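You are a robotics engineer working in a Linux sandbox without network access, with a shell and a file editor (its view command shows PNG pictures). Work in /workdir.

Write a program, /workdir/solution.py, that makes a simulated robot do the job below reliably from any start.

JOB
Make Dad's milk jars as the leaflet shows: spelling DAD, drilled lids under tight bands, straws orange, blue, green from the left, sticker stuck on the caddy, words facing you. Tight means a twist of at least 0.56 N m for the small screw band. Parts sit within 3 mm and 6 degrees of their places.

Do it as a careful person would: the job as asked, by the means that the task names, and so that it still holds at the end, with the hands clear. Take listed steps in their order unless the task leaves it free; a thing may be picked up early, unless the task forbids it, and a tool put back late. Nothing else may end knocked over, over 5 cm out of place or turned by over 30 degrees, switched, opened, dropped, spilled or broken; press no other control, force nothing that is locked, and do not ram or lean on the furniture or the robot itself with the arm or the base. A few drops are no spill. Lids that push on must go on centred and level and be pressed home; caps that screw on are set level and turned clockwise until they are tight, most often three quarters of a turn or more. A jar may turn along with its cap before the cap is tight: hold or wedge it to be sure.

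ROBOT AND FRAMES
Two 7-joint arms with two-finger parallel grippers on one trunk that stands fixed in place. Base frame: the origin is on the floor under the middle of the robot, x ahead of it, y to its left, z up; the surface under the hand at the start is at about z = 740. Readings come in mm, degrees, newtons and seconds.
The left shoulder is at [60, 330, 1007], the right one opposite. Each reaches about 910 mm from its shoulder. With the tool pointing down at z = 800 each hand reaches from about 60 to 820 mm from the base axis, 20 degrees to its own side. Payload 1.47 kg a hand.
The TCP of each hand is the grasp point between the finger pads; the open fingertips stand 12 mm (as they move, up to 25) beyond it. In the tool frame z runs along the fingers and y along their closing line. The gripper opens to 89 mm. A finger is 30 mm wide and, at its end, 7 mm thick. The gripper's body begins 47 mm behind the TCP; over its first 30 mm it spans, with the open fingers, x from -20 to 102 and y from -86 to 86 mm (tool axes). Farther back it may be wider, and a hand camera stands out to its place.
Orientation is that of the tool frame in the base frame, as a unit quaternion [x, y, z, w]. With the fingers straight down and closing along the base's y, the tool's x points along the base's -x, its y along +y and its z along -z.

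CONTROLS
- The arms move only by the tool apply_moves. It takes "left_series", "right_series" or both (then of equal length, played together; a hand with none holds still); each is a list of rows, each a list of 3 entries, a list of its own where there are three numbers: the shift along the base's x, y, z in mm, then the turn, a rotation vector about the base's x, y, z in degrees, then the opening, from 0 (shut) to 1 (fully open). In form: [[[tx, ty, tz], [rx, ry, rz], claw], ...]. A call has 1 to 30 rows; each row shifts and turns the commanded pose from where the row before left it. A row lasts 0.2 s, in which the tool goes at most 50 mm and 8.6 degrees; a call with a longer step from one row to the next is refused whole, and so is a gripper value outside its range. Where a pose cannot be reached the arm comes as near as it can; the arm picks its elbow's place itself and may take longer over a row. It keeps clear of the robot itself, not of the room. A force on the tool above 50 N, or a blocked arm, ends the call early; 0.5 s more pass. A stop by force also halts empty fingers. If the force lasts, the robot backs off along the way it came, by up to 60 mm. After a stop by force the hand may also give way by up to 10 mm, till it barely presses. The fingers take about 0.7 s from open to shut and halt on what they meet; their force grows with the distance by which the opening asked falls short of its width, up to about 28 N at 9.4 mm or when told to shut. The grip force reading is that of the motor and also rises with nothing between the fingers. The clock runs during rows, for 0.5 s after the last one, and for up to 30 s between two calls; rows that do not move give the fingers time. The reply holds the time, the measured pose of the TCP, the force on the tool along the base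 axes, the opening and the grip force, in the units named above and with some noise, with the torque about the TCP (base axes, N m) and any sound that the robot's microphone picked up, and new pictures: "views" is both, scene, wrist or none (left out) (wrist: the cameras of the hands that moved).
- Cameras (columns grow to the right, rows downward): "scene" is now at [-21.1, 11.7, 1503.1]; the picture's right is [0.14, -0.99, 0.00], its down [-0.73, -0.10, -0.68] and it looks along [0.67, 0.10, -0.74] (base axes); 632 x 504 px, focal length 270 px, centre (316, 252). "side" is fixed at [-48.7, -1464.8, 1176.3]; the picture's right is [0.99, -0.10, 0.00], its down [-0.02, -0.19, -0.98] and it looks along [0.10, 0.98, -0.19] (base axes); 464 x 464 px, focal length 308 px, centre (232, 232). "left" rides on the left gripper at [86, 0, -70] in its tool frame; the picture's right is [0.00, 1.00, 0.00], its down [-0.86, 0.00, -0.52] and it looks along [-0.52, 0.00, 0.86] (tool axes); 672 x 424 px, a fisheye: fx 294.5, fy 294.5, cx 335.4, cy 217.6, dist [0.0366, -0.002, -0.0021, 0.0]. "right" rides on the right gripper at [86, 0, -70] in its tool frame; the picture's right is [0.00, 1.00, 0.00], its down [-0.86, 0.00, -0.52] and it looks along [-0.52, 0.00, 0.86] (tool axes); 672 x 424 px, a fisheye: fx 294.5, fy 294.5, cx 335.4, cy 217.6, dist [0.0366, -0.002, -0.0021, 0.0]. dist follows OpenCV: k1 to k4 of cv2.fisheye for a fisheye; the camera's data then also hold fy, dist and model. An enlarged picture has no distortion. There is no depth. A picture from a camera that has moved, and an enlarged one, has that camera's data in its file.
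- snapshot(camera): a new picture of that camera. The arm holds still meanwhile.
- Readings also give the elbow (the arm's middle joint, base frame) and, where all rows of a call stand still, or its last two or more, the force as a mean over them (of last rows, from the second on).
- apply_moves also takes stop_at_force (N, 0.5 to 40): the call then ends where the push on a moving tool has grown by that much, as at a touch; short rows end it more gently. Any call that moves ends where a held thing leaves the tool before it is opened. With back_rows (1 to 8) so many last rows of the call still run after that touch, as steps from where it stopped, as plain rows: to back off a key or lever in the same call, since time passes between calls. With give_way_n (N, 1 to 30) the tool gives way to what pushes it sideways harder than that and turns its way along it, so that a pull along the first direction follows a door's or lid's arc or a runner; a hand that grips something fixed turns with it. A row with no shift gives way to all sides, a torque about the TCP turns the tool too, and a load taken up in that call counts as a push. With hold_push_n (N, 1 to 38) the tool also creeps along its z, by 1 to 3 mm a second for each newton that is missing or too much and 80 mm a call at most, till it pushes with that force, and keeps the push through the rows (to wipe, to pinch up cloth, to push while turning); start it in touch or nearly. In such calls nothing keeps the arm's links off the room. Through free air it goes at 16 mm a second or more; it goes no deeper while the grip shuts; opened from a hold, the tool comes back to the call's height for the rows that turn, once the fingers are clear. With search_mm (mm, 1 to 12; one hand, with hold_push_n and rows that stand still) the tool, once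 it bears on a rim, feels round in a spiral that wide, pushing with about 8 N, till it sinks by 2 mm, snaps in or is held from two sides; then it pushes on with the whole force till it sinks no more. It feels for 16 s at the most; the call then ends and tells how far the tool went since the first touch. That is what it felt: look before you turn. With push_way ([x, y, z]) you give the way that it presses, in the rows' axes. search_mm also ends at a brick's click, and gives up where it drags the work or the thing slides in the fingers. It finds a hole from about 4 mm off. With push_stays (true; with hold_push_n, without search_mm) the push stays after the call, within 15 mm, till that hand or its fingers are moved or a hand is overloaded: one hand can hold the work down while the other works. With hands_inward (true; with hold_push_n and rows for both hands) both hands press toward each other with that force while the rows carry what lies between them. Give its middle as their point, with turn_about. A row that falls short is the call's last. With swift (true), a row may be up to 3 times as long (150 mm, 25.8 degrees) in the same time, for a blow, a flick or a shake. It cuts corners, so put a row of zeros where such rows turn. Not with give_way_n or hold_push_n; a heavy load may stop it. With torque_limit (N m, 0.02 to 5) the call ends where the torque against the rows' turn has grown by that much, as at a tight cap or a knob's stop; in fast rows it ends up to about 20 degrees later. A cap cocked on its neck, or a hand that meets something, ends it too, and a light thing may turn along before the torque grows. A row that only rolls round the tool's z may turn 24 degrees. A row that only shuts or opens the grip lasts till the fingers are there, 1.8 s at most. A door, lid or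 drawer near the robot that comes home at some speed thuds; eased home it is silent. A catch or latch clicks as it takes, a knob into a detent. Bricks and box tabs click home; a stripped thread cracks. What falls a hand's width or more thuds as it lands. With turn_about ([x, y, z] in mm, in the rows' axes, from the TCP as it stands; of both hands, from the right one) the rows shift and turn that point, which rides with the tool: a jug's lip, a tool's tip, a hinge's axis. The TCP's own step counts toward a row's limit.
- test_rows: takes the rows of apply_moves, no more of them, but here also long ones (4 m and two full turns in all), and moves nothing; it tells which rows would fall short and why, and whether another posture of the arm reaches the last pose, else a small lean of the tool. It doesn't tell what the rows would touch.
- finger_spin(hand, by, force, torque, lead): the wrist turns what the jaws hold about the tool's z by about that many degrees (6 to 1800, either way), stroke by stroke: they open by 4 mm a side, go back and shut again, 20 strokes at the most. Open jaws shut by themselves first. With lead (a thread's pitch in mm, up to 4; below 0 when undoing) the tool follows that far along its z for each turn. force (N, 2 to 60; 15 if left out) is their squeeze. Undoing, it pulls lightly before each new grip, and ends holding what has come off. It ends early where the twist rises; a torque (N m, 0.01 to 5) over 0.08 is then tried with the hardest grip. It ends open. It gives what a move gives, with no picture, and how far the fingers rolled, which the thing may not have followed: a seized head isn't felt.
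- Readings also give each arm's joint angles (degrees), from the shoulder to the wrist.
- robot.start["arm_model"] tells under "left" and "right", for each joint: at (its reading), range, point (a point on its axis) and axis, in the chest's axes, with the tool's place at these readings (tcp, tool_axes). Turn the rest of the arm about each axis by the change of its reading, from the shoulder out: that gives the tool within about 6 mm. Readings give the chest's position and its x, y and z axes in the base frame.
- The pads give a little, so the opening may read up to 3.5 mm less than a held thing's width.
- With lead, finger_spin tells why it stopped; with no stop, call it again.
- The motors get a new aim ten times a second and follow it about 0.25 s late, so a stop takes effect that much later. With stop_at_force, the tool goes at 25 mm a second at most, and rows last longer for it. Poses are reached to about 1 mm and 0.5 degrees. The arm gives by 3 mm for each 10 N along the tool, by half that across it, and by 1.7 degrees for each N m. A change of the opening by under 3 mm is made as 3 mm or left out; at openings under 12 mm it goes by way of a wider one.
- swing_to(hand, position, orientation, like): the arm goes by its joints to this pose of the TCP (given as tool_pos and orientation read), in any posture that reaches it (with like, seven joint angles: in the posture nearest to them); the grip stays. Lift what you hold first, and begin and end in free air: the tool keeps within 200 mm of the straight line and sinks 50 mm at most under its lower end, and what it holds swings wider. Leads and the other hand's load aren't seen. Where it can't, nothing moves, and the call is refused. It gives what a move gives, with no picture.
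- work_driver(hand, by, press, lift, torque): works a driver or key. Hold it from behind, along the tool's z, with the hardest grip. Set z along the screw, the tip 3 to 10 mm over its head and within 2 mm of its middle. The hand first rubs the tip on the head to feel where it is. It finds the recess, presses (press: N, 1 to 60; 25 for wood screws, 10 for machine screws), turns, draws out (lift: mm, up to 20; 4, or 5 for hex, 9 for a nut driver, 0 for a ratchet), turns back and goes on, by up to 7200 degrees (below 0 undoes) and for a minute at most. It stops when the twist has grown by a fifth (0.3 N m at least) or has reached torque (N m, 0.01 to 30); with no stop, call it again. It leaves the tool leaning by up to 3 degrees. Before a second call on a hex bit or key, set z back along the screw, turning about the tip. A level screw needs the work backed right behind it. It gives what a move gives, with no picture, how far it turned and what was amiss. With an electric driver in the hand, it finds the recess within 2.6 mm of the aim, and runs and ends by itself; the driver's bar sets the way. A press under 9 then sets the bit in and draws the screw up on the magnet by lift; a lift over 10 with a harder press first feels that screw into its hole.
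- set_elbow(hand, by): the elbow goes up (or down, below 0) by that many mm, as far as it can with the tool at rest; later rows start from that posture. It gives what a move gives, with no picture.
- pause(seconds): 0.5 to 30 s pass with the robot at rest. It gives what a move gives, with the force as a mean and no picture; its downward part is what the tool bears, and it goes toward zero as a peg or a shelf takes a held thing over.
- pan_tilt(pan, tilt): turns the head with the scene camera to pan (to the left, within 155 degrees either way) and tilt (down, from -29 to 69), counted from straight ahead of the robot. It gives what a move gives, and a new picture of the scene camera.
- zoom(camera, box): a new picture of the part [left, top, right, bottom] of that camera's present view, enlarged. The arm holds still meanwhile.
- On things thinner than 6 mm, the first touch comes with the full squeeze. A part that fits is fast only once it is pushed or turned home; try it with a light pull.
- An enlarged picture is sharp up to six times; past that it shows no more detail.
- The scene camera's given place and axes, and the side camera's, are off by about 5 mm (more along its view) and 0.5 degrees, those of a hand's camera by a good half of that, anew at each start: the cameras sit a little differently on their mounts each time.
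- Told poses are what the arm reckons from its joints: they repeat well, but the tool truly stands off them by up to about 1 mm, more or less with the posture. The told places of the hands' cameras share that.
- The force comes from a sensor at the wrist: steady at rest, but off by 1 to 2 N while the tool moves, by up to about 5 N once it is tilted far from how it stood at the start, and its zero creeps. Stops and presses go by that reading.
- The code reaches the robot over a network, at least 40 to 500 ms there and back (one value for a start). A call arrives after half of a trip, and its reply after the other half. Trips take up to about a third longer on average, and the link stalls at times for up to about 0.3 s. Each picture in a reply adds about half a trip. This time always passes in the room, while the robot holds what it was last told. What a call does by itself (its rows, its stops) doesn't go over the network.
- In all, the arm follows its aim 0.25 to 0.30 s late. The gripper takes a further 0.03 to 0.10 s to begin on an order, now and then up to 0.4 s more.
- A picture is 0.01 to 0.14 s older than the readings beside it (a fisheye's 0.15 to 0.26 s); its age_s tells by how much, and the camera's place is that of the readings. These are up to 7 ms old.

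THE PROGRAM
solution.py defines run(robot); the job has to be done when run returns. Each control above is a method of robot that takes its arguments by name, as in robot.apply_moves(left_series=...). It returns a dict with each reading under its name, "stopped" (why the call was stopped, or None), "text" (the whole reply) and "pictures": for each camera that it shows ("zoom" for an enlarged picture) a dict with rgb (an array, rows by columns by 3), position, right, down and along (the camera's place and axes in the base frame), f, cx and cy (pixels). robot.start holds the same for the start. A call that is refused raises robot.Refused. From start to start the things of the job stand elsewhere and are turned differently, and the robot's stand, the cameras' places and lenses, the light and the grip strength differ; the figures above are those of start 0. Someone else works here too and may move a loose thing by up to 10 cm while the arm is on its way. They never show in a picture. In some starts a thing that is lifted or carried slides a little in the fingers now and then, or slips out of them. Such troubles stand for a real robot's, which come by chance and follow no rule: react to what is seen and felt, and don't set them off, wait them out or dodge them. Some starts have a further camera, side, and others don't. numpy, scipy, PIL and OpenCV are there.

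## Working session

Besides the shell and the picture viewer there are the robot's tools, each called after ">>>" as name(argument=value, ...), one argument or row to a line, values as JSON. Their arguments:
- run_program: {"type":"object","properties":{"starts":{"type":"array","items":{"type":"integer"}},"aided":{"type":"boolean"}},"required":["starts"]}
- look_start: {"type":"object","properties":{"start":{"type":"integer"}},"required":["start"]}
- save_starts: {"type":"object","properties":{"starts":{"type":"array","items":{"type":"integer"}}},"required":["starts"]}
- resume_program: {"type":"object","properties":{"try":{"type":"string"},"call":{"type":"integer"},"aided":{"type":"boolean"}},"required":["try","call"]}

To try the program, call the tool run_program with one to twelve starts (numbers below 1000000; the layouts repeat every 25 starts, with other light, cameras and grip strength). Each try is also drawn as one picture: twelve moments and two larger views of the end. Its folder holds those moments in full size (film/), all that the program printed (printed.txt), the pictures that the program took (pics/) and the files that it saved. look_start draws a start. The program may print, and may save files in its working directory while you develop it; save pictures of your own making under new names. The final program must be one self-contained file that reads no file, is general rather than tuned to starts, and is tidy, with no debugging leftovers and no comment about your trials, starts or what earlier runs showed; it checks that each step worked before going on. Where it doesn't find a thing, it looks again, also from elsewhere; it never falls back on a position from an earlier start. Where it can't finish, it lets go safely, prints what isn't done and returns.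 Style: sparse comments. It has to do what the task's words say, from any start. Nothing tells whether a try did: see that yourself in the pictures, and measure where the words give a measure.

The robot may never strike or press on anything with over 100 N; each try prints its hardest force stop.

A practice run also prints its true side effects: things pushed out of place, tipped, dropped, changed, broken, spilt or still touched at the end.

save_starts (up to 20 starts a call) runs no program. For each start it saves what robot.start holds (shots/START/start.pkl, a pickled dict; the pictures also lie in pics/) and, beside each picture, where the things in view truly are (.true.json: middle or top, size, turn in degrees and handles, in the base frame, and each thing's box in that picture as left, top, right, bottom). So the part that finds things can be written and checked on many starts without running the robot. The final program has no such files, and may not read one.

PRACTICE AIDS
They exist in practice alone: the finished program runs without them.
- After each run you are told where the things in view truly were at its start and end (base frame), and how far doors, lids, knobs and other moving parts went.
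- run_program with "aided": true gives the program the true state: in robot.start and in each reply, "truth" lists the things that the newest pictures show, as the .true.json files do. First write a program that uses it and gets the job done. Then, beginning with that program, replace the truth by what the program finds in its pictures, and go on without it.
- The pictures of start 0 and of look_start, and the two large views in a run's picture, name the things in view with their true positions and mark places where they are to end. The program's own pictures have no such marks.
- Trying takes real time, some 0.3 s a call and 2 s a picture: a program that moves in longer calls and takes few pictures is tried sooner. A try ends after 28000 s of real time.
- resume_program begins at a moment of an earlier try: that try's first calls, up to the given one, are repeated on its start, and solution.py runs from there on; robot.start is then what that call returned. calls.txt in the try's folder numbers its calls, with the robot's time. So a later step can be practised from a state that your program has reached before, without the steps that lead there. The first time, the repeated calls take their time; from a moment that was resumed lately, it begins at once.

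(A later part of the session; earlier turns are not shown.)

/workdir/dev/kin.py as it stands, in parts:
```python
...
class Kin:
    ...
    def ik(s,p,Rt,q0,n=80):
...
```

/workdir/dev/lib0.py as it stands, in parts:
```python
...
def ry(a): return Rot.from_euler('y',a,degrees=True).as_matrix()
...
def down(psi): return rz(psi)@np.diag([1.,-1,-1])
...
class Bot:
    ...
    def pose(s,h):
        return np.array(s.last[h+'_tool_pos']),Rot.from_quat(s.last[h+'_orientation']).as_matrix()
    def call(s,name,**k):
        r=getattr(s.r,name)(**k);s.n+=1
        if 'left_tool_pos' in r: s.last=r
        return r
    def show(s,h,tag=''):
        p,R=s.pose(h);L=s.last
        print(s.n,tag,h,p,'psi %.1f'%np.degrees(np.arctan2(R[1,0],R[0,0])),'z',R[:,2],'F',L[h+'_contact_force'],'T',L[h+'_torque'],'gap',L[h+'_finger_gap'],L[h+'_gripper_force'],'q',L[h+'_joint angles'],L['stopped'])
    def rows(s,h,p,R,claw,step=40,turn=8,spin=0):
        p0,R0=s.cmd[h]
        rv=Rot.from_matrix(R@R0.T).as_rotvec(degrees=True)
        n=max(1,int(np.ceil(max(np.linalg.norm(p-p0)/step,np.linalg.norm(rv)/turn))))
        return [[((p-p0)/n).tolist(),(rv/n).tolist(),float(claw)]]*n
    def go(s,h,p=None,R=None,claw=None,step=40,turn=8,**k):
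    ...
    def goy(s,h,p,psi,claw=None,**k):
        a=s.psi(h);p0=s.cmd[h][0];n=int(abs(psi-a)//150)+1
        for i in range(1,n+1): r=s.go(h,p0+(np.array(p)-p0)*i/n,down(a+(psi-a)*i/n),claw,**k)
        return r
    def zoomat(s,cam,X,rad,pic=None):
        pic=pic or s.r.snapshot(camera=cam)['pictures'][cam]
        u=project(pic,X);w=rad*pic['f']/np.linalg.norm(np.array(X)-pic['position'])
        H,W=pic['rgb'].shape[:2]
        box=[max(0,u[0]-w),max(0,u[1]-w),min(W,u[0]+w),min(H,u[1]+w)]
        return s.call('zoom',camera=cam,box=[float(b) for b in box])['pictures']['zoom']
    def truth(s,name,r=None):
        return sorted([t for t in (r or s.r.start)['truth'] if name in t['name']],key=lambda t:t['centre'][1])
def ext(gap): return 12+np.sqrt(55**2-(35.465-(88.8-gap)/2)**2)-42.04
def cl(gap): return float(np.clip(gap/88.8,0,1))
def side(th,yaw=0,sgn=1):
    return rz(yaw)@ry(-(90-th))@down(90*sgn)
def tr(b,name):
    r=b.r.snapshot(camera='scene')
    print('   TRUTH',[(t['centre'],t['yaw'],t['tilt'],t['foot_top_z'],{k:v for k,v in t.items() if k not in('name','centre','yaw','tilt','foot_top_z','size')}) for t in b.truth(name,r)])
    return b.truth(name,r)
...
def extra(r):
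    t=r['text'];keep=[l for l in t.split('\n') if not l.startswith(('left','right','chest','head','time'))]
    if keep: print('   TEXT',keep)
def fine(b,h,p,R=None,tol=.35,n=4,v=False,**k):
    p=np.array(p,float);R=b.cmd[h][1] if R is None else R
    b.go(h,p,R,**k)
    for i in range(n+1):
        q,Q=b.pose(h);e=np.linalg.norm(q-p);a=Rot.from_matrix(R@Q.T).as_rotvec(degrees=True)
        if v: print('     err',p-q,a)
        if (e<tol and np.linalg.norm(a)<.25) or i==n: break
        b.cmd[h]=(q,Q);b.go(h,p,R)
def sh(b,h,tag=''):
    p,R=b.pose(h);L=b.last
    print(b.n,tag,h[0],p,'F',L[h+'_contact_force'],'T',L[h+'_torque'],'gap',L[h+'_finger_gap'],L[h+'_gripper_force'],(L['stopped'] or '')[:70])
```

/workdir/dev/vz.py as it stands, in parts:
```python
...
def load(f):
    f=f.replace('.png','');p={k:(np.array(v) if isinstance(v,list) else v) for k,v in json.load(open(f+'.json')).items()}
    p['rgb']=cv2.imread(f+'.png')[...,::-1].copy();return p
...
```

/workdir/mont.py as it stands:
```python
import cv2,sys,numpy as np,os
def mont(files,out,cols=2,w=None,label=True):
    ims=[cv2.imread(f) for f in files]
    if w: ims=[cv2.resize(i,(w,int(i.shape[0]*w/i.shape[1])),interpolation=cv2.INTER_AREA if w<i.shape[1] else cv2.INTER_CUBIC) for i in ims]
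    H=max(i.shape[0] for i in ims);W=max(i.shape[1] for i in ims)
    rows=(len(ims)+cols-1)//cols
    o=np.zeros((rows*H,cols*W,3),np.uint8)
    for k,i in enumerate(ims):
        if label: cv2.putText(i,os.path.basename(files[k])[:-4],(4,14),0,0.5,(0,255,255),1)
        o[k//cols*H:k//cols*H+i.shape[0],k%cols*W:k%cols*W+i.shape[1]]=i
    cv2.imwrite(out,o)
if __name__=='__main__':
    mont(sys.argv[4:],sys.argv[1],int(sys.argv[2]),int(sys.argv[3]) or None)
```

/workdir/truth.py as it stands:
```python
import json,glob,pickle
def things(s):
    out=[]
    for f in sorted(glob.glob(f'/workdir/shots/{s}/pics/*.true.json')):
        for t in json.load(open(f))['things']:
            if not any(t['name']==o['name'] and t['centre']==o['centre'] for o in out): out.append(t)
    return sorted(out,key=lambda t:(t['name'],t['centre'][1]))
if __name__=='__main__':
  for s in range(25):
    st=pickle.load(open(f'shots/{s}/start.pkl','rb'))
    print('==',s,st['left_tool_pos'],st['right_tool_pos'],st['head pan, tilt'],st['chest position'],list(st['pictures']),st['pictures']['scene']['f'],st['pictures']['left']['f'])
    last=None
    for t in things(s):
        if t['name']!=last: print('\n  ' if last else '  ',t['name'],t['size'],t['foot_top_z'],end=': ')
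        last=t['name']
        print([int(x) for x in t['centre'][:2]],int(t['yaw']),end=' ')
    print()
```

```bash
cd /workdir; head -22 runs/010_start0/printed.txt | cut -c1-200; sed -n '60,72p' runs/010_start0/calls.txt | tr '\n' ';'; cat > dev/e4.py <<'E'
def run(robot):
    b=Bot(robot);h='right';b.claw[h]=0;b.claw['left']=0
    tr(b,'sticker');T=np.array([406+1.3,21,774+7.])
    fine(b,h,[376.5,22.2,794.3],side(22,0,-1));tr(b,'sticker')
    far=np.array([424.,21,774])
    RL=ry(15)@down(90);tip=far+[-1,0,0];pl=tip-RL[:,2]*24.3
    b.goy('left',[440,120,900],90);b.go('left',pl+[0,50,60],RL,views='wrist');b.zoomat('left',T,70)
    fine(b,'left',pl+[0,0,14],RL);sh(b,'left')
    b.go('left',pl-[0,0,3],step=3,stop_at_force=2);sh(b,'left');sh(b,h);tr(b,'sticker')
    sc=robot.snapshot(camera='side')['pictures']['side'];b.zoomat('side',T+[0,0,30],90,sc)
    b.go('left',hold_push_n=4,push_way=[0,0,-1],push_stays=True);sh(b,'left');sh(b,h)
    p,R=b.cmd[h]
    r=b.go(h,claw=cl(6));sh(b,h);sh(b,'left');tr(b,'sticker');b.zoomat('side',T,60,sc)
    for d in(3,6,10,20):
        r=b.go(h,p+[-d,0,0],step=3);sh(b,h);sh(b,'left');extra(r);tr(b,'sticker')
    b.zoomat('side',T,60,sc)
    b.go(h,p+[-20,-100,100]);b.go(h,[400,-300,950],down(-90))
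    b.go('left',pl+[0,0,20]);fine(b,'left',[406,21,810],down(90))
    r=b.go('left',[406,21,790],stop_at_force=3);sh(b,'left');extra(r);tr(b,'sticker')
    r=b.go('left',hold_push_n=30);sh(b,'left');extra(r);tr(b,'sticker')
    b.go('left',[406,21,900])
    h='left'
    for (x,y,a),py in [((590,322,-89),-53),((607,229,-89),21),((551,434,120),95)]:
        psi=a+180 if a<0 else a-180
        b.goy(h,[x,y,900],psi,cl(74));fine(b,h,[x,y,880],down(psi));b.go(h,[x,y,746+48+22],step=20);b.go(h,claw=0);sh(b,h,'jar')
        b.go(h,[x,y,856],step=10);b.call('pause',seconds=.5);sh(b,h);b.zoomat(h,[x,y,830],80)
        b.goy(h,[x-150,y,856],90 if a<0 else -90 if 0 else 90,step=25) if a<0 else b.goy(h,[x-150,y,856],90,step=25)
        b.go(h,[380,py,856],step=25);fine(b,h,[466,py,849],down(90));tr(b,'mason')
        r=b.go(h,[466,py,810],stop_at_force=4);sh(b,h);extra(r);tr(b,'mason')
        b.go(h,claw=cl(74));b.go(h,[466,py,900])
    b.zoomat(h,[466,95,830],60)
E
cat dev/lib0.py dev/e4.py > solution.py
```

```text
     err [-0.39 -0.67 -0.99] [0.05 0.03 0.08]
     err [0.51 0.13 0.71] [ 0.08  0.01 -0.01]
     err [-0.59 -0.17 -0.49] [ 0.08  0.01 -0.01]
     err [0.61 0.13 0.71] [ 0.08  0.01 -0.01]
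     err [-0.59  0.03 -0.19] [ 0.08  0.01 -0.01]
11  l [ 569.4 -167.1  774.3] F [-0.7, -0.2, 0.4] T [0.04, -0.07, 0.04] gap 0.0 18.9 stopped in row 1 (left hand): the force on the tool changed by as much
12  l [ 570.1 -167.8  774.2] F [-3.1, 2.1, 7.5] T [0.14, 0.03, 0.04] gap 0.0 22.0 
     err [-0.22 -0.7  -0.32] [-0.38  0.21 -0.16]
     err [0.88 0.2  0.58] [-0.09 -0.08 -0.16]
     err [-0.32 -0.3  -1.02] [-0.11  0.03 -0.27]
     err [-0.32  0.2   0.28] [0.4  0.1  0.27]
     err [0.38 0.   0.28] [-0.16 -0.01  0.38]
19  r [ 537.9 -252.   796.3] F [-2.0, 1.6, 1.0] T [-0.09, 0.03, -0.22] gap 24.5 0.1 
20  r [ 539.7 -252.1  800.2] F [-0.8, 0.2, 5.4] T [-0.07, -0.26, -0.23] gap 1.5 24.2 
20  l [ 571.7 -169.4  774.2] F [-4.8, 4.8, 17.5] T [0.12, 0.09, 0.0] gap 0.0 22.3 
   TRUTH [([571.0, -253.0, 790.0], -91.0, 13, [786.0, 795.0], {})]
22  r [ 540.  -251.9  801.3] F [0.1, 0.3, 4.8] T [-0.07, -0.25, -0.26] gap 1.2 23.5 
23  r [ 540.1 -251.9  803.6] F [-0.4, 0.6, 4.9] T [-0.05, -0.25, -0.19] gap 0.8 23.4 
   TRUTH [([571.0, -253.0, 792.0], -91.0, 19, [786.0, 799.0], {})]
24  r [ 539.3 -251.8  804.4] F [-1.1, 1.0, 3.4] T [-0.06, -0.16, -0.17] gap 0.5 23.8 
25  r [ 537.8 -251.6  805. ] F [-2.1, 2.2, 4.3] T [-0.03, -0.09, -0.13] gap 0.5 23.6 
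   TRUTH [([569.0, -253.0, 793.0], -91.0, 21, [786.0, 800.0], {})]
60 78.2 s snapshot;61 79.2 s apply_moves;62 79.3 s snapshot;63 80.2 s apply_moves;64 80.3 s snapshot;65 81.3 s apply_moves;66 81.4 s snapshot;67 81.6 s zoom;68 83.4 s apply_moves;69 83.6 s snapshot;70 83.8 s zoom;71 84.7 s apply_moves;72 84.8 s snapshot;
```

>>> resume_program(
  try="010_start0",
  call=59,
  aided=true,
)

```text
start 0: the program ran to its end; ended at 209 s after 119 calls; force stops 0; side effects: sip sticker is still touched; picture: runs/011_start0/film.png
truly, at the start (base frame, mm): oak jar caddy middle [604.0, 34.0, 757.0], turned -88.0 degrees; small mason jar middle [590.0, 322.0, 793.0], turned -89.0 degrees; small drilled lid middle [659.0, -177.0, 759.0], turned -90.0 degrees; striped straw middle [756.0, 306.0, 825.0], turned -89.0 degrees; small mason jar middle [607.0, 229.0, 793.0], turned -89.0 degrees; small drilled lid middle [658.0, -269.0, 759.0], turned -90.0 degrees; striped straw middle [753.0, 426.0, 825.0], turned -89.0 degrees; small mason jar middle [551.0, 434.0, 793.0], turned 120.0 degrees; small drilled lid middle [658.0, -361.0, 759.0], turned -90.0 degrees; striped straw middle [754.0, 366.0, 825.0], turned -89.0 degrees; speech bubble sticker middle [568.0, -252.0, 786.0], turned -90.0 degrees; small screw band middle [746.0, -177.0, 753.0], turned -90.0 degrees; small screw band middle [745.0, -361.0, 753.0], turned -90.0 degrees; small screw band middle [745.0, -269.0, 753.0], turned -90.0 degrees; jar tray middle [650.0, 323.0, 760.0], turned -89.0 degrees
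truly, at the end (base frame, mm): oak jar caddy middle [440.0, 21.0, 757.0], turned -90.0 degrees; small mason jar middle [466.0, -52.0, 799.0], turned -90.0 degrees; small drilled lid middle [661.0, -179.0, 759.0], turned -90.0 degrees; small mason jar middle [466.0, 22.0, 799.0], turned -90.0 degrees; small drilled lid middle [660.0, -271.0, 759.0], turned -90.0 degrees; small mason jar middle [465.0, 95.0, 799.0], turned -90.0 degrees; small drilled lid middle [659.0, -363.0, 759.0], turned -90.0 degrees; speech bubble sticker middle [398.0, -292.0, 912.0], turned -90.0 degrees; small screw band middle [748.0, -179.0, 753.0], turned -90.0 degrees; small screw band middle [746.0, -363.0, 753.0], turned -90.0 degrees; small screw band middle [747.0, -271.0, 753.0], turned -90.0 degrees; lid tray middle [655.0, -274.0, 763.0], turned -90.0 degrees; jar tray middle [650.0, 324.0, 760.0], turned -89.0 degrees
[-1.0, -0.4, 0.1] T [0.09, -0.07, 0.01] gap 54.5 28.0 
42  l [590.  321.7 856. ] F [-0.5, 0.2, -2.2] T [-0.04, -0.08, 0.0] gap 54.5 27.7 
   TRUTH [([466.0, -53.0, 826.0], -90.0, 0, [779.0, 874.0], {}), ([607.0, 229.0, 793.0], -89.0, 0, [746.0, 841.0], {}), ([551.0, 434.0, 793.0], 120.0, 0, [746.0, 841.0], {})]
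51  l [466.  -52.6 822.7] F [-0.5, -0.1, -2.0] T [0.01, -0.07, -0.01] gap 54.5 27.8 stopped in row 1 (left hand): the force on the tool changed by as much
   TEXT ["stopped in row 1 (left hand): the force on the tool changed by as much as was asked; the commanded pose now lies on the row's line, as far along as the tool got"]
   TRUTH [([466.0, -52.0, 800.0], -90.0, 0, [752.0, 847.0], {}), ([607.0, 229.0, 793.0], -89.0, 0, [746.0, 841.0], {}), ([551.0, 434.0, 793.0], 120.0, 0, [746.0, 841.0], {})]
61 jar l [606.6 228.3 815.8] F [-0.4, 0.2, 0.6] T [0.01, -0.06, 0.01] gap 54.5 27.9 
63  l [606.3 228.7 855.9] F [-0.7, -0.4, -2.5] T [0.06, -0.1, 0.0] gap 54.5 27.7 
   TRUTH [([466.0, -52.0, 799.0], -90.0, 0, [752.0, 847.0], {}), ([466.0, 22.0, 827.0], -90.0, 0, [779.0, 874.0], {}), ([551.0, 434.0, 793.0], 120.0, 0, [746.0, 841.0], {})]
72  l [465.7  21.  822. ] F [-0.4, -0.4, -2.3] T [0.07, -0.07, 0.01] gap 54.5 27.9 stopped in row 1 (left hand): the force on the tool changed by as much
   TEXT ["stopped in row 1 (left hand): the force on the tool changed by as much as was asked; the commanded pose now lies on the row's line, as far along as the tool got"]
   TRUTH [([466.0, -52.0, 799.0], -90.0, 0, [752.0, 847.0], {}), ([466.0, 22.0, 800.0], -90.0, 0, [752.0, 847.0], {}), ([551.0, 434.0, 793.0], 120.0, 0, [746.0, 841.0], {})]
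83 jar l [551.1 434.2 816.3] F [-0.9, -0.1, -0.3] T [0.05, -0.11, 0.0] gap 54.5 27.6 
85  l [551.2 434.2 856.4] F [-0.4, 0.4, -2.5] T [-0.05, -0.07, 0.0] gap 54.5 27.8 
   TRUTH [([466.0, -52.0, 799.0], -90.0, 0, [752.0, 847.0], {}), ([466.0, 22.0, 799.0], -90.0, 0, [752.0, 847.0], {}), ([466.0, 95.0, 826.0], -90.0, 1, [778.0, 874.0], {})]
94  l [465.2  95.1 822.6] F [-0.5, -0.2, -2.5] T [0.03, -0.09, 0.01] gap 54.5 28.1 stopped in row 1 (left hand): the force on the tool changed by as much
   TEXT ["stopped in row 1 (left hand): the force on the tool changed by as much as was asked; the commanded pose now lies on the row's line, as far along as the tool got"]
   TRUTH [([466.0, -52.0, 799.0], -90.0, 0, [752.0, 847.0], {}), ([466.0, 22.0, 799.0], -90.0, 0, [752.0, 847.0], {}), ([465.0, 95.0, 800.0], -90.0, 0, [752.0, 848.0], {})]
```

```bash
cd /workdir; head -32 runs/011_start0/printed.txt | grep -v TEXT | cut -c1-170; python3 mont.py pics/a.png 3 520 $(ls runs/011_start0/pics/*_zoom.png | tail -8 | head -6)
```

```text
   TRUTH [([408.0, 21.0, 785.0], -90.0, 22, [777.0, 792.0], {})]
   TRUTH [([408.0, 21.0, 781.0], -90.0, 22, [774.0, 789.0], {})]
11  l [430.5  20.5 811.8] F [-0.5, 0.2, -0.4] T [-0.03, -0.05, 0.01] gap 0.0 18.7 
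12  l [429.5  20.8 799.4] F [0.1, 0.0, 0.2] T [0.01, -0.06, 0.01] gap 0.0 18.9 stopped in row 6 (left hand): the force on the tool changed by as much
12  r [376.3  22.1 793.8] F [-2.2, 1.3, 1.4] T [-0.08, 0.06, -0.21] gap 0.5 23.6 stopped in row 6 (left hand): the force on the tool changed by as much
   TRUTH [([407.0, 22.0, 781.0], -90.0, 22, [774.0, 789.0], {})]
14  l [430.   20.7 799.1] F [-0.9, 0.6, 3.4] T [-0.01, -0.01, 0.0] gap 0.0 18.6 
14  r [376.4  22.1 793.8] F [-1.9, 1.5, 0.9] T [-0.07, 0.04, -0.2] gap 0.5 23.5 
15  r [376.4  22.1 795. ] F [-2.7, 0.8, 3.6] T [-0.08, 0.02, -0.19] gap 6.0 0.1 
15  l [430.3  20.3 798.6] F [-0.8, 0.5, 3.9] T [0.02, -0.02, 0.01] gap 0.0 19.3 
   TRUTH [([406.0, 22.0, 781.0], -90.0, 22, [774.0, 789.0], {})]
17  r [373.6  21.5 794.6] F [-1.5, 1.3, 3.2] T [-0.07, 0.02, -0.19] gap 6.0 0.0 
17  l [430.3  20.3 798.6] F [-0.9, 0.5, 3.8] T [0.0, -0.04, 0.01] gap 0.0 18.8 
   TRUTH [([404.0, 22.0, 781.0], -89.0, 23, [774.0, 789.0], {})]
18  r [370.3  21.7 794. ] F [-1.1, 1.5, 2.7] T [-0.07, -0.05, -0.21] gap 6.0 0.1 
18  l [430.3  20.3 798.6] F [-0.7, 0.5, 3.3] T [0.0, -0.05, -0.01] gap 0.0 18.4 
   TRUTH [([401.0, 22.0, 781.0], -88.0, 22, [774.0, 789.0], {})]
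19  r [366.7  22.  794.6] F [-2.4, 0.7, 3.4] T [-0.1, 0.01, -0.22] gap 6.0 0.2 
19  l [430.3  20.3 798.6] F [-0.8, 0.6, 3.6] T [0.0, -0.04, 0.01] gap 0.0 19.0 
   TRUTH [([397.0, 23.0, 781.0], -88.0, 22, [774.0, 789.0], {})]
20  r [355.8  22.3 793.3] F [-1.6, 1.2, 0.9] T [-0.06, 0.04, -0.17] gap 6.5 0.0 
20  l [430.3  20.3 798.6] F [-1.0, 0.4, 3.6] T [0.01, -0.05, 0.0] gap 0.0 19.1 
   TRUTH [([387.0, 23.0, 780.0], -87.0, 16, [774.0, 785.0], {})]
30  l [405.7  20.7 798.5] F [-0.6, -0.1, -0.4] T [0.01, -0.11, 0.02] gap 0.0 18.9 stopped in row 1 (left hand): the force on the tool changed by as much
   TRUTH [([398.0, -298.0, 915.0], -90.0, 89, [891.0, 939.0], {})]
31  l [406.   20.5 798.4] F [-4.8, 4.1, 14.0] T [0.06, 0.11, 0.03] gap 0.0 21.7 
   TRUTH [([397.0, -297.0, 915.0], -90.0, 89, [890.0, 939.0], {})]
40 jar l [589.5 321.4 816.7] F [-1.0, -0.4, 0.1] T [0.09, -0.07, 0.01] gap 54.5 28.0 
42  l [590.  321.7 856. ] F [-0.5, 0.2, -2.2] T [-0.04, -0.08, 0.0] gap 54.5 27.7 
   TRUTH [([466.0, -53.0, 826.0], -90.0, 0, [779.0, 874.0], {}), ([607.0, 229.0, 793.0], -89.0, 0, [746.0, 841.0], {}), ([551.0, 434.0, 793.0], 120.0, 0, [746.0, 841.0], 
51  l [466.  -52.6 822.7] F [-0.5, -0.1, -2.0] T [0.01, -0.07, -0.01] gap 54.5 27.8 stopped in row 1 (left hand): the force on the tool changed by as much
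```

View /workdir/pics/a.png

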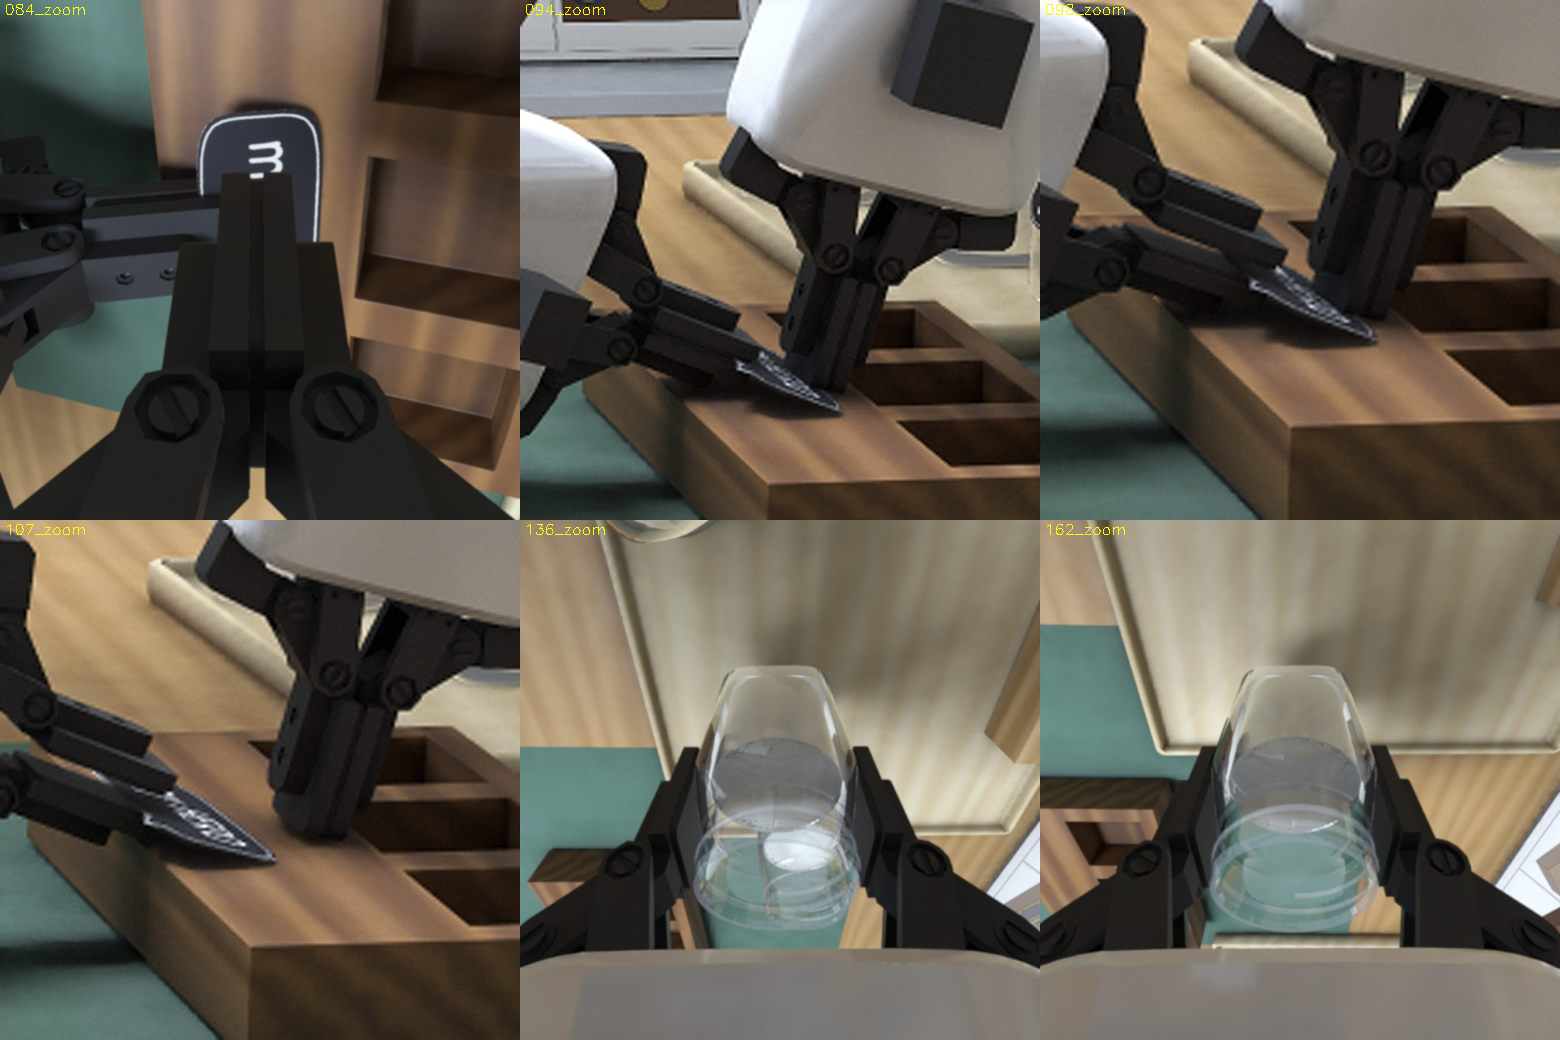

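```bash
cd /workdir; cat > dev/e4.py <<'E'
def run(robot):
    b=Bot(robot);h='right';b.claw[h]=0;b.claw['left']=0
    T=np.array([406+1.3,21,774+7.])
    fine(b,h,[376.5,22.2,794.3],side(22,0,-1),tol=.6);tr(b,'sticker')
    far=np.array([425.,21,774])
    RL=ry(10)@down(90);tip=far+[-5,0,0];pl=tip-RL[:,2]*24.3
    b.goy('left',[440,120,900],90);b.go('left',pl+[0,50,60],RL)
    fine(b,'left',pl+[0,0,14],RL,tol=.6);sh(b,'left')
    b.go('left',pl-[0,0,3],step=3,stop_at_force=2);sh(b,'left');sh(b,h);tr(b,'sticker')
    sc=robot.snapshot(camera='side')['pictures']['side']
    b.go('left',hold_push_n=8,push_way=[0,0,-1],push_stays=True);sh(b,'left');sh(b,h);tr(b,'sticker');b.zoomat('side',T,50,sc)
    p,R=b.cmd[h]
    r=b.go(h,claw=cl(6));sh(b,h);sh(b,'left');tr(b,'sticker');b.zoomat('side',T,50,sc)
    for d in(3,6,9,12,20):
        r=b.go(h,p+[-d,0,0],step=3);sh(b,h);sh(b,'left');tr(b,'sticker')
        if d in(6,12,20): b.zoomat('side',T,50,sc)
    b.go(h,p+[-20,-100,100]);b.go(h,[400,-300,950],down(-90))
    b.go('left',pl+[0,0,20]);fine(b,'left',[406,21,810],down(90),tol=1);tr(b,'sticker')
    r=b.go('left',[406,21,790],stop_at_force=3);sh(b,'left');tr(b,'sticker')
    r=b.go('left',hold_push_n=30);sh(b,'left');extra(r);tr(b,'sticker')
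    r=b.go('left',hold_push_n=30);sh(b,'left');extra(r);tr(b,'sticker')
    b.go('left',[406,21,900]);b.zoomat('scene',T,100)
E
cat dev/lib0.py dev/e4.py > solution.py
```

```text
(no output)
```

>>> resume_program(
  try="010_start0",
  call=59,
  aided=true,
)

```text
start 0: the program ran to its end; ended at 118 s after 51 calls; force stops 0; side effects: none; picture: runs/012_start0/film.png
truly, at the start (base frame, mm): oak jar caddy middle [604.0, 34.0, 757.0], turned -88.0 degrees; small mason jar middle [590.0, 322.0, 793.0], turned -89.0 degrees; small drilled lid middle [659.0, -177.0, 759.0], turned -90.0 degrees; striped straw middle [756.0, 306.0, 825.0], turned -89.0 degrees; small mason jar middle [607.0, 229.0, 793.0], turned -89.0 degrees; small drilled lid middle [658.0, -269.0, 759.0], turned -90.0 degrees; striped straw middle [753.0, 426.0, 825.0], turned -89.0 degrees; small mason jar middle [551.0, 434.0, 793.0], turned 120.0 degrees; small drilled lid middle [658.0, -361.0, 759.0], turned -90.0 degrees; striped straw middle [754.0, 366.0, 825.0], turned -89.0 degrees; speech bubble sticker middle [568.0, -252.0, 786.0], turned -90.0 degrees; small screw band middle [746.0, -177.0, 753.0], turned -90.0 degrees; small screw band middle [745.0, -361.0, 753.0], turned -90.0 degrees; small screw band middle [745.0, -269.0, 753.0], turned -90.0 degrees; jar tray middle [650.0, 323.0, 760.0], turned -89.0 degrees
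truly, at the end (base frame, mm): oak jar caddy middle [440.0, 21.0, 757.0], turned -90.0 degrees; small mason jar middle [590.0, 322.0, 793.0], turned -89.0 degrees; small drilled lid middle [661.0, -179.0, 759.0], turned -90.0 degrees; striped straw middle [756.0, 306.0, 825.0], turned -89.0 degrees; small mason jar middle [607.0, 229.0, 793.0], turned -89.0 degrees; small drilled lid middle [660.0, -271.0, 759.0], turned -90.0 degrees; striped straw middle [753.0, 426.0, 825.0], turned -89.0 degrees; small mason jar middle [551.0, 434.0, 793.0], turned 120.0 degrees; small drilled lid middle [659.0, -363.0, 759.0], turned -90.0 degrees; striped straw middle [754.0, 366.0, 825.0], turned -89.0 degrees; speech bubble sticker middle [405.0, 21.0, 774.0], turned -88.0 degrees; small screw band middle [748.0, -179.0, 753.0], turned -90.0 degrees; small screw band middle [746.0, -363.0, 753.0], turned -90.0 degrees; small screw band middle [747.0, -271.0, 753.0], turned -90.0 degrees; lid tray middle [655.0, -274.0, 763.0], turned -90.0 degrees; jar tray middle [650.0, 323.0, 760.0], turned -89.0 degrees
5] F [0.1, 0.1, 0.3] T [0.01, -0.05, 0.01] gap 0.0 18.6 stopped in row 6 (left hand): the force on the tool changed by as much
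11  r [376.4  21.9 793.9] F [-2.2, 1.4, 1.2] T [-0.09, 0.06, -0.21] gap 0.5 23.6 stopped in row 6 (left hand): the force on the tool changed by as much
   TRUTH [([407.0, 21.0, 781.0], -90.0, 22, [774.0, 789.0], {})]
12  l [424.9  20.4 800.9] F [-0.4, 0.5, 5.0] T [-0.01, -0.01, 0.04] gap 0.0 18.6 
12  r [376.4  21.9 793.8] F [-2.3, 1.6, 0.7] T [-0.08, 0.05, -0.25] gap 0.5 23.5 
   TRUTH [([407.0, 21.0, 781.0], -90.0, 22, [774.0, 789.0], {})]
14  r [376.2  21.9 794.9] F [-2.7, 0.8, 3.7] T [-0.1, 0.03, -0.19] gap 6.0 0.1 
14  l [425.1  20.3 800.5] F [-1.4, 1.8, 9.4] T [-0.03, 0.07, 0.0] gap 0.0 19.1 
   TRUTH [([407.0, 21.0, 781.0], -90.0, 22, [774.0, 789.0], {})]
16  r [375.9  21.8 795.1] F [1.3, 2.3, 3.2] T [-0.09, -0.01, -0.21] gap 6.0 0.0 
16  l [425.2  20.2 800.5] F [-0.8, 1.0, 7.3] T [-0.04, 0.03, 0.03] gap 0.0 18.8 
   TRUTH [([407.0, 21.0, 781.0], -90.0, 22, [774.0, 789.0], {})]
17  r [372.   21.5 794.6] F [0.3, 0.6, 3.2] T [-0.1, 0.05, -0.18] gap 6.0 0.1 
17  l [425.2  20.1 800.1] F [-0.3, 0.4, 5.6] T [-0.04, 0.04, 0.01] gap 0.0 18.9 
   TRUTH [([406.0, 21.0, 781.0], -88.0, 20, [774.0, 788.0], {})]
19  r [367.3  22.  793.9] F [-0.4, 1.3, 3.1] T [-0.09, -0.03, -0.19] gap 6.0 0.1 
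19  l [425.2  20.1 799.7] F [-0.5, 1.1, 7.7] T [-0.05, 0.05, 0.02] gap 0.0 18.8 
   TRUTH [([406.0, 21.0, 780.0], -88.0, 18, [774.0, 786.0], {})]
20  r [363.9  21.5 794.6] F [-1.2, 1.3, 3.2] T [-0.08, 0.04, -0.21] gap 6.0 0.1 
20  l [424.9  20.3 799.1] F [-0.8, 0.2, 4.2] T [0.01, -0.05, -0.01] gap 0.0 18.7 
   TRUTH [([405.0, 21.0, 774.0], -88.0, 0, [774.0, 774.0], {})]
22  r [356.3  21.6 793.9] F [-1.9, 0.8, 0.8] T [-0.04, 0.01, -0.12] gap 6.5 0.0 
22  l [425.1  20.2 798.8] F [-0.2, -0.2, 7.5] T [0.1, -0.09, -0.02] gap 0.0 18.4 
   TRUTH [([405.0, 21.0, 774.0], -88.0, 0, [774.0, 774.0], {})]
   TRUTH [([405.0, 21.0, 774.0], -88.0, 0, [774.0, 775.0], {})]
32  l [406.   20.3 798.9] F [-0.6, 0.4, 1.0] T [-0.02, -0.05, 0.01] gap 0.0 18.8 stopped in row 1 (left hand): the force on the tool changed by as much
   TRUTH [([405.0, 21.0, 774.0], -88.0, 0, [774.0, 775.0], {})]
33  l [406.2  20.1 798.8] F [-5.0, 4.2, 13.0] T [0.06, 0.04, 0.0] gap 0.0 21.8 
   TRUTH [([405.0, 21.0, 774.0], -88.0, 0, [774.0, 775.0], {})]
34  l [406.3  20.1 798.7] F [-8.8, 6.7, 24.0] T [0.1, 0.13, 0.04] gap 0.0 22.2 
   TRUTH [([405.0, 21.0, 774.0], -88.0, 0, [774.0, 775.0], {})]
```

```bash
cd /workdir; tail -1 runs/012_start0/calls.txt; cat >> dev/lib0.py <<'E'
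def t1(b,name,near=None,cam='scene'):
    r=b.r.snapshot(camera=cam);o=b.truth(name,r)
    if near is not None: o=[t for t in o if np.hypot(*(np.array(t['centre'][:2])-near[:2]))<30]
    print('   T',name,[(t['centre'],t['yaw'],t['tilt'],t['foot_top_z'],*[(k,v) for k,v in t.items() if k not in('name','centre','yaw','tilt','foot_top_z','size')]) for t in o])
    return o
def still(b,h,n,**k):
    return b.call('apply_moves',**{h+'_series':[[[0,0,0],[0,0,0],b.claw[h]]]*n},**k)
E
cat > dev/e5.py <<'E'
def run(robot):
    b=Bot(robot);h='left'
    for (x,y,a),py in [((590,322,-89),-53),((607,229,-89),21),((551,434,120),95)]:
        psi=a+180 if a<0 else a-180
        b.goy(h,[x,y,900],psi,cl(74));fine(b,h,[x,y,880],down(psi),tol=1);b.go(h,[x,y,746+48+22],step=20);b.go(h,claw=0)
        b.go(h,[x,y,856],step=10)
        b.goy(h,[x-150,y,856],90,step=25)
        b.go(h,[380,py,856],step=25);fine(b,h,[466,py,849],down(90),tol=.6)
        r=b.go(h,[466,py,810],stop_at_force=4)
        b.go(h,claw=cl(74));b.go(h,[466,py,900])
    b.go(h,[450,350,950]);t1(b,'mason')
    h='right'
    for (x,y),py in [((660.7,-179),95),((660,-271),21),((659.3,-363),-53)]:
        b.goy(h,[x,y,860],90,cl(64));fine(b,h,[x,y,800],down(90),tol=.6);b.go(h,[x,y,756+23],step=10);b.go(h,claw=0);sh(b,h,'lid')
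        b.go(h,[x,y,890],step=20)
        b.go(h,[466,py,890]);fine(b,h,[466,py,875],down(90),tol=.6);t1(b,'lid',[466,py]);t1(b,'mason',[466,py])
        if py==95: b.zoomat(h,[466,py,848],40)
        r=b.go(h,[466,py,860],stop_at_force=2);sh(b,h);t1(b,'lid',[466,py])
        b.go(h,claw=cl(64));b.go(h,[466,py,900]);t1(b,'lid',[466,py])
        if py==95: b.zoomat(h,[466,py,848],40)
    x,y,py=747.5,-179,95
    b.goy(h,[x,y,860],90,cl(68));fine(b,h,[x,y,800],down(90),tol=.6);b.go(h,[x,y,749+22.4],step=10);b.go(h,claw=0);sh(b,h,'band')
    b.go(h,[x,y,890],step=20)
    b.go(h,[466,py,890]);fine(b,h,[466,py,878],down(90),tol=.6);t1(b,'band',[466,py]);b.zoomat(h,[466,py,848],40)
    r=b.go(h,[466,py,850],stop_at_force=3);sh(b,h);t1(b,'band',[466,py]);extra(r)
E
cat dev/lib0.py dev/e5.py > solution.py
```

```text
110 117.9 s zoom
```

>>> resume_program(
  try="012_start0",
  call=110,
  aided=true,
)

```text
start 0: the program ran to its end; ended at 279 s after 143 calls; force stops 0; side effects: sip tray b is still touched; picture: runs/013_start0/film.png
truly, at the start (base frame, mm): oak jar caddy middle [604.0, 34.0, 757.0], turned -88.0 degrees; small mason jar middle [590.0, 322.0, 793.0], turned -89.0 degrees; small drilled lid middle [659.0, -177.0, 759.0], turned -90.0 degrees; striped straw middle [756.0, 306.0, 825.0], turned -89.0 degrees; small mason jar middle [607.0, 229.0, 793.0], turned -89.0 degrees; small drilled lid middle [658.0, -269.0, 759.0], turned -90.0 degrees; striped straw middle [753.0, 426.0, 825.0], turned -89.0 degrees; small mason jar middle [551.0, 434.0, 793.0], turned 120.0 degrees; small drilled lid middle [658.0, -361.0, 759.0], turned -90.0 degrees; striped straw middle [754.0, 366.0, 825.0], turned -89.0 degrees; speech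 bubble sticker middle [568.0, -252.0, 786.0], turned -90.0 degrees; small screw band middle [746.0, -177.0, 753.0], turned -90.0 degrees; small screw band middle [745.0, -361.0, 753.0], turned -90.0 degrees; small screw band middle [745.0, -269.0, 753.0], turned -90.0 degrees; jar tray middle [650.0, 323.0, 760.0], turned -89.0 degrees
truly, at the end (base frame, mm): oak jar caddy middle [367.0, 73.0, 757.0], turned -111.0 degrees; small mason jar middle [364.0, -4.0, 799.0], turned -110.0 degrees; small drilled lid middle [549.0, 0.0, 846.0], turned -104.0 degrees; striped straw middle [756.0, 306.0, 825.0], turned -89.0 degrees; small mason jar middle [387.0, 66.0, 802.0], turned -109.0 degrees; small drilled lid middle [451.0, -181.0, 764.0], turned -89.0 degrees; striped straw middle [753.0, 426.0, 825.0], turned -89.0 degrees; small mason jar middle [418.0, 131.0, 799.0], turned -112.0 degrees; small drilled lid middle [506.0, -169.0, 787.0], turned -105.0 degrees; striped straw middle [754.0, 366.0, 825.0], turned -89.0 degrees; speech bubble sticker middle [334.0, 85.0, 774.0], turned -109.0 degrees; small screw band middle [650.0, -45.0, 837.0], turned -112.0 degrees; small screw band middle [587.0, -209.0, 777.0], turned -106.0 degrees; small screw band middle [609.0, -123.0, 807.0], turned -108.0 degrees; lid tray middle [522.0, -86.0, 819.0], turned -105.0 degrees; jar tray middle [650.0, 323.0, 760.0], turned -89.0 degrees
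   T mason [([466.0, -53.0, 799.0], -90.0, 0, [752.0, 847.0]), ([466.0, 22.0, 799.0], -90.0, 0, [752.0, 847.0]), ([466.0, 95.0, 799.0], -91.0, 0, [752.0, 847.0])]
60 lid r [ 591.2 -209.1  802.2] F [0.6, 0.5, 0.1] T [-0.05, 0.02, 0.33] gap 39.2 27.1 
   T lid []
   T mason [([453.0, 109.0, 799.0], -119.0, 0, [752.0, 847.0])]
69  r [480.2 -53.6 843.7] F [1.3, -1.0, -3.9] T [-0.06, -0.15, -0.02] gap 31.2 25.1 stopped in row 1 (right hand): the force on the tool changed by as muc
   T lid []
   T lid []
80 lid r [ 540.8 -167.8  767.5] F [-13.7, 1.1, 29.5] T [-0.36, -0.28, 0.28] gap 58.0 17.9 
   T lid []
   T mason []
88  r [490.3 -56.7 843.1] F [-0.1, 0.1, 0.1] T [-0.01, -0.01, 0.0] gap 0.0 21.7 
   T lid []
   T lid []
98 lid r [498.3 -79.6 800.9] F [0.7, -0.3, 1.5] T [-0.02, 0.01, -0.25] gap 30.0 27.7 
   T lid []
   T mason []
106  r [468.6 -49.1 852.6] F [0.6, 0.0, -4.4] T [0.21, 0.19, -0.08] gap 30.5 27.9 stopped in row 1 (right hand): the force on the tool changed by as muc
   T lid []
   T lid []
116 band r [483.2 -64.3 810.3] F [0.1, 0.4, -0.5] T [0.13, 0.27, -0.01] gap 30.5 27.4 
   T band []
125  r [454.7 -36.6 850.1] F [0.1, 0.3, -4.2] T [0.11, 0.27, -0.01] gap 30.0 27.9 stopped in row 1 (right hand): the force on the tool changed by as muc
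   T band []
   TEXT ["stopped in row 1 (right hand): the force on the tool changed by as much as was asked; the commanded pose now lies on the row's line, as far along as the tool got"]
```

```bash
cd /workdir; sed -n '150,172p' runs/013_start0/calls.txt | tr '\n' ';'; ls runs/013_start0/film; python3 mont.py pics/a.png 3 520 $(ls runs/013_start0/film/*.png | sed -n '5,10p')
```

```text
150 176.2 s apply_moves;151 180.6 s apply_moves;152 184.1 s apply_moves;153 185.3 s apply_moves;154 186.2 s apply_moves;155 187.0 s apply_moves;156 187.9 s apply_moves;157 188.7 s apply_moves;158 190.8 s apply_moves;159 192.1 s apply_moves;160 193.1 s apply_moves;161 195.9 s apply_moves;162 196.0 s snapshot;163 199.2 s apply_moves;164 201.0 s apply_moves;165 202.1 s apply_moves;166 203.1 s apply_moves;167 203.9 s apply_moves;168 204.8 s apply_moves;169 205.7 s apply_moves;170 206.9 s apply_moves;171 208.7 s apply_moves;172 210.1 s apply_moves;00_77s.png
01_94s.png
02_112s.png
03_143s.png
04_169s.png
05_196s.png
06_217s.png
07_233s.png
08_239s.png
09_257s.png
10_275s.png
11_279s.png
```

View /workdir/pics/a.png

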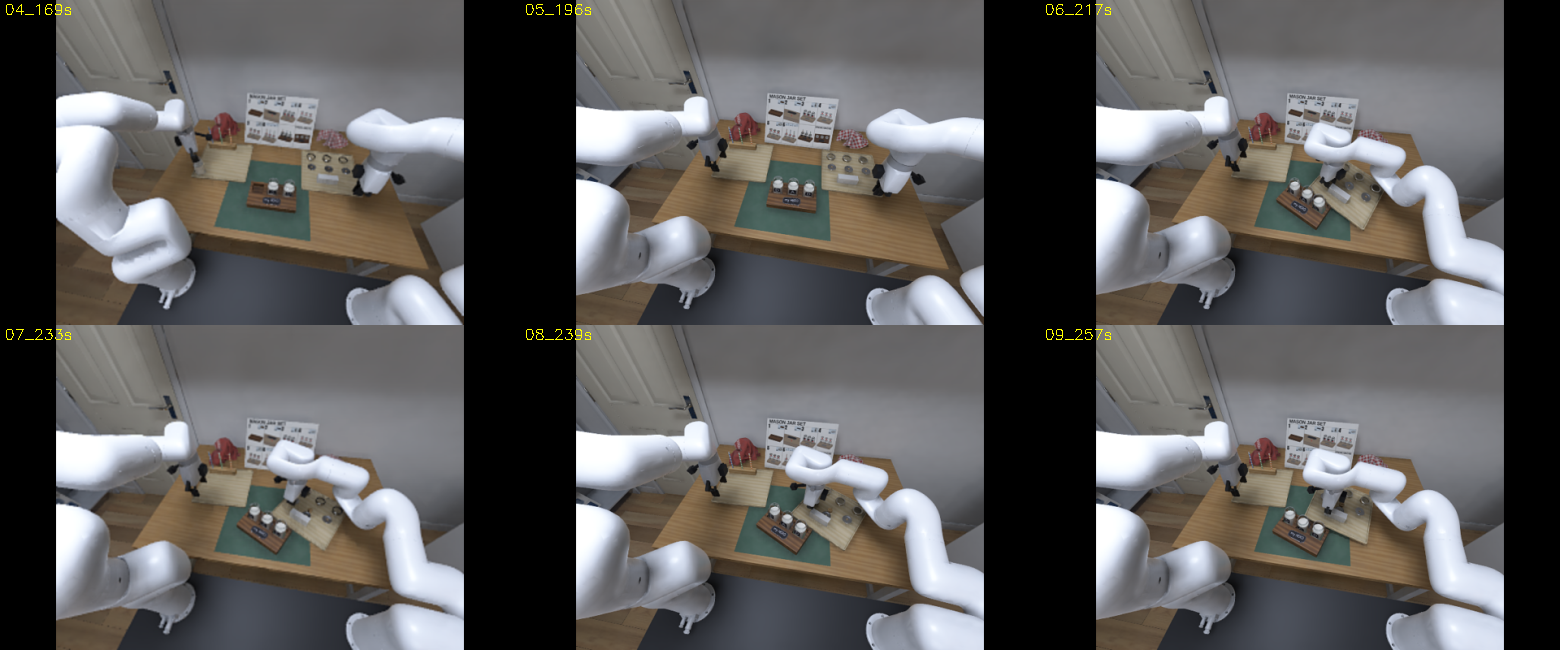

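```bash
cd /workdir
cat dev/kin.py | sed -n '/^class Kin/,/^def down/p' | head -n -1 >> dev/lib0.py
cat >> dev/lib0.py <<'E'
def swing(b,h,p,psi,claw=None):
    K=Kin(b.r.start['arm_model'][h]) if 'arm_model' in b.r.start else Kin(pickle.load(open('/workdir/shots/0/start.pkl','rb'))['arm_model'][h])
    sg=1 if h=='left' else -1
    az=np.degrees(np.arctan2(p[1]-330*sg,p[0]-60))
    q,e=K.ik(np.array(p,float),down(psi),np.radians([-sg*az,10,0,110,0,60,sg*(psi-az)]))
    r=b.call('swing_to',hand=h,position=[float(x) for x in p],orientation=Rot.from_matrix(down(psi)).as_quat().tolist(),like=np.degrees(q).tolist())
    b.cmd[h]=(np.array(p,float),down(psi));print('swing',np.degrees(q).round(),r[h+'_joint angles'],r[h+'_tool_pos'],r['time'])
    if claw is not None: b.go(h,claw=claw)
_fine=fine
def fine(b,h,p,R=None,**k):
    _fine(b,h,p,R,**k)
    assert np.linalg.norm(b.pose(h)[0]-p)<3,(b.pose(h),p,b.last[h+'_joint angles'])
E
cat > dev/e5.py <<'E'
def run(robot):
    b=Bot(robot);h='right';b.show(h)
    swing(b,h,[500,-250,950],90)
    for (x,y),py in [((660.7,-179),95),((660,-271),21),((659.3,-363),-53)]:
        b.goy(h,[x,y,860],90,cl(64));fine(b,h,[x,y,800],down(90),tol=.6);b.go(h,[x,y,756+23],step=10);b.go(h,claw=0);sh(b,h,'lid')
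        b.go(h,[x,y,890],step=20)
        b.go(h,[466,py,890]);fine(b,h,[466,py,875],down(90),tol=.6);t1(b,'lid',[466,py],h);b.show(h)
        if py==95: b.zoomat(h,[466,py,848],40)
        r=b.go(h,[466,py,860],stop_at_force=2);sh(b,h);t1(b,'lid',[466,py],h)
        b.go(h,claw=cl(64));b.go(h,[466,py,900]);t1(b,'lid',[466,py],h)
        if py==95: b.zoomat(h,[466,py,848],40)
    x,y,py=747.5,-179,95
    b.goy(h,[x,y,860],90,cl(68));fine(b,h,[x,y,800],down(90),tol=.6);b.go(h,[x,y,749+22.4],step=10);b.go(h,claw=0);sh(b,h,'band')
    b.go(h,[x,y,890],step=20)
    b.go(h,[466,py,890]);fine(b,h,[466,py,878],down(90),tol=.6);t1(b,'band',[466,py],h);b.zoomat(h,[466,py,848],40)
    r=b.go(h,[466,py,850],stop_at_force=3);sh(b,h);t1(b,'band',[466,py],h);extra(r)
E
cat dev/lib0.py dev/e5.py > solution.py
```

```text
(no output)
```

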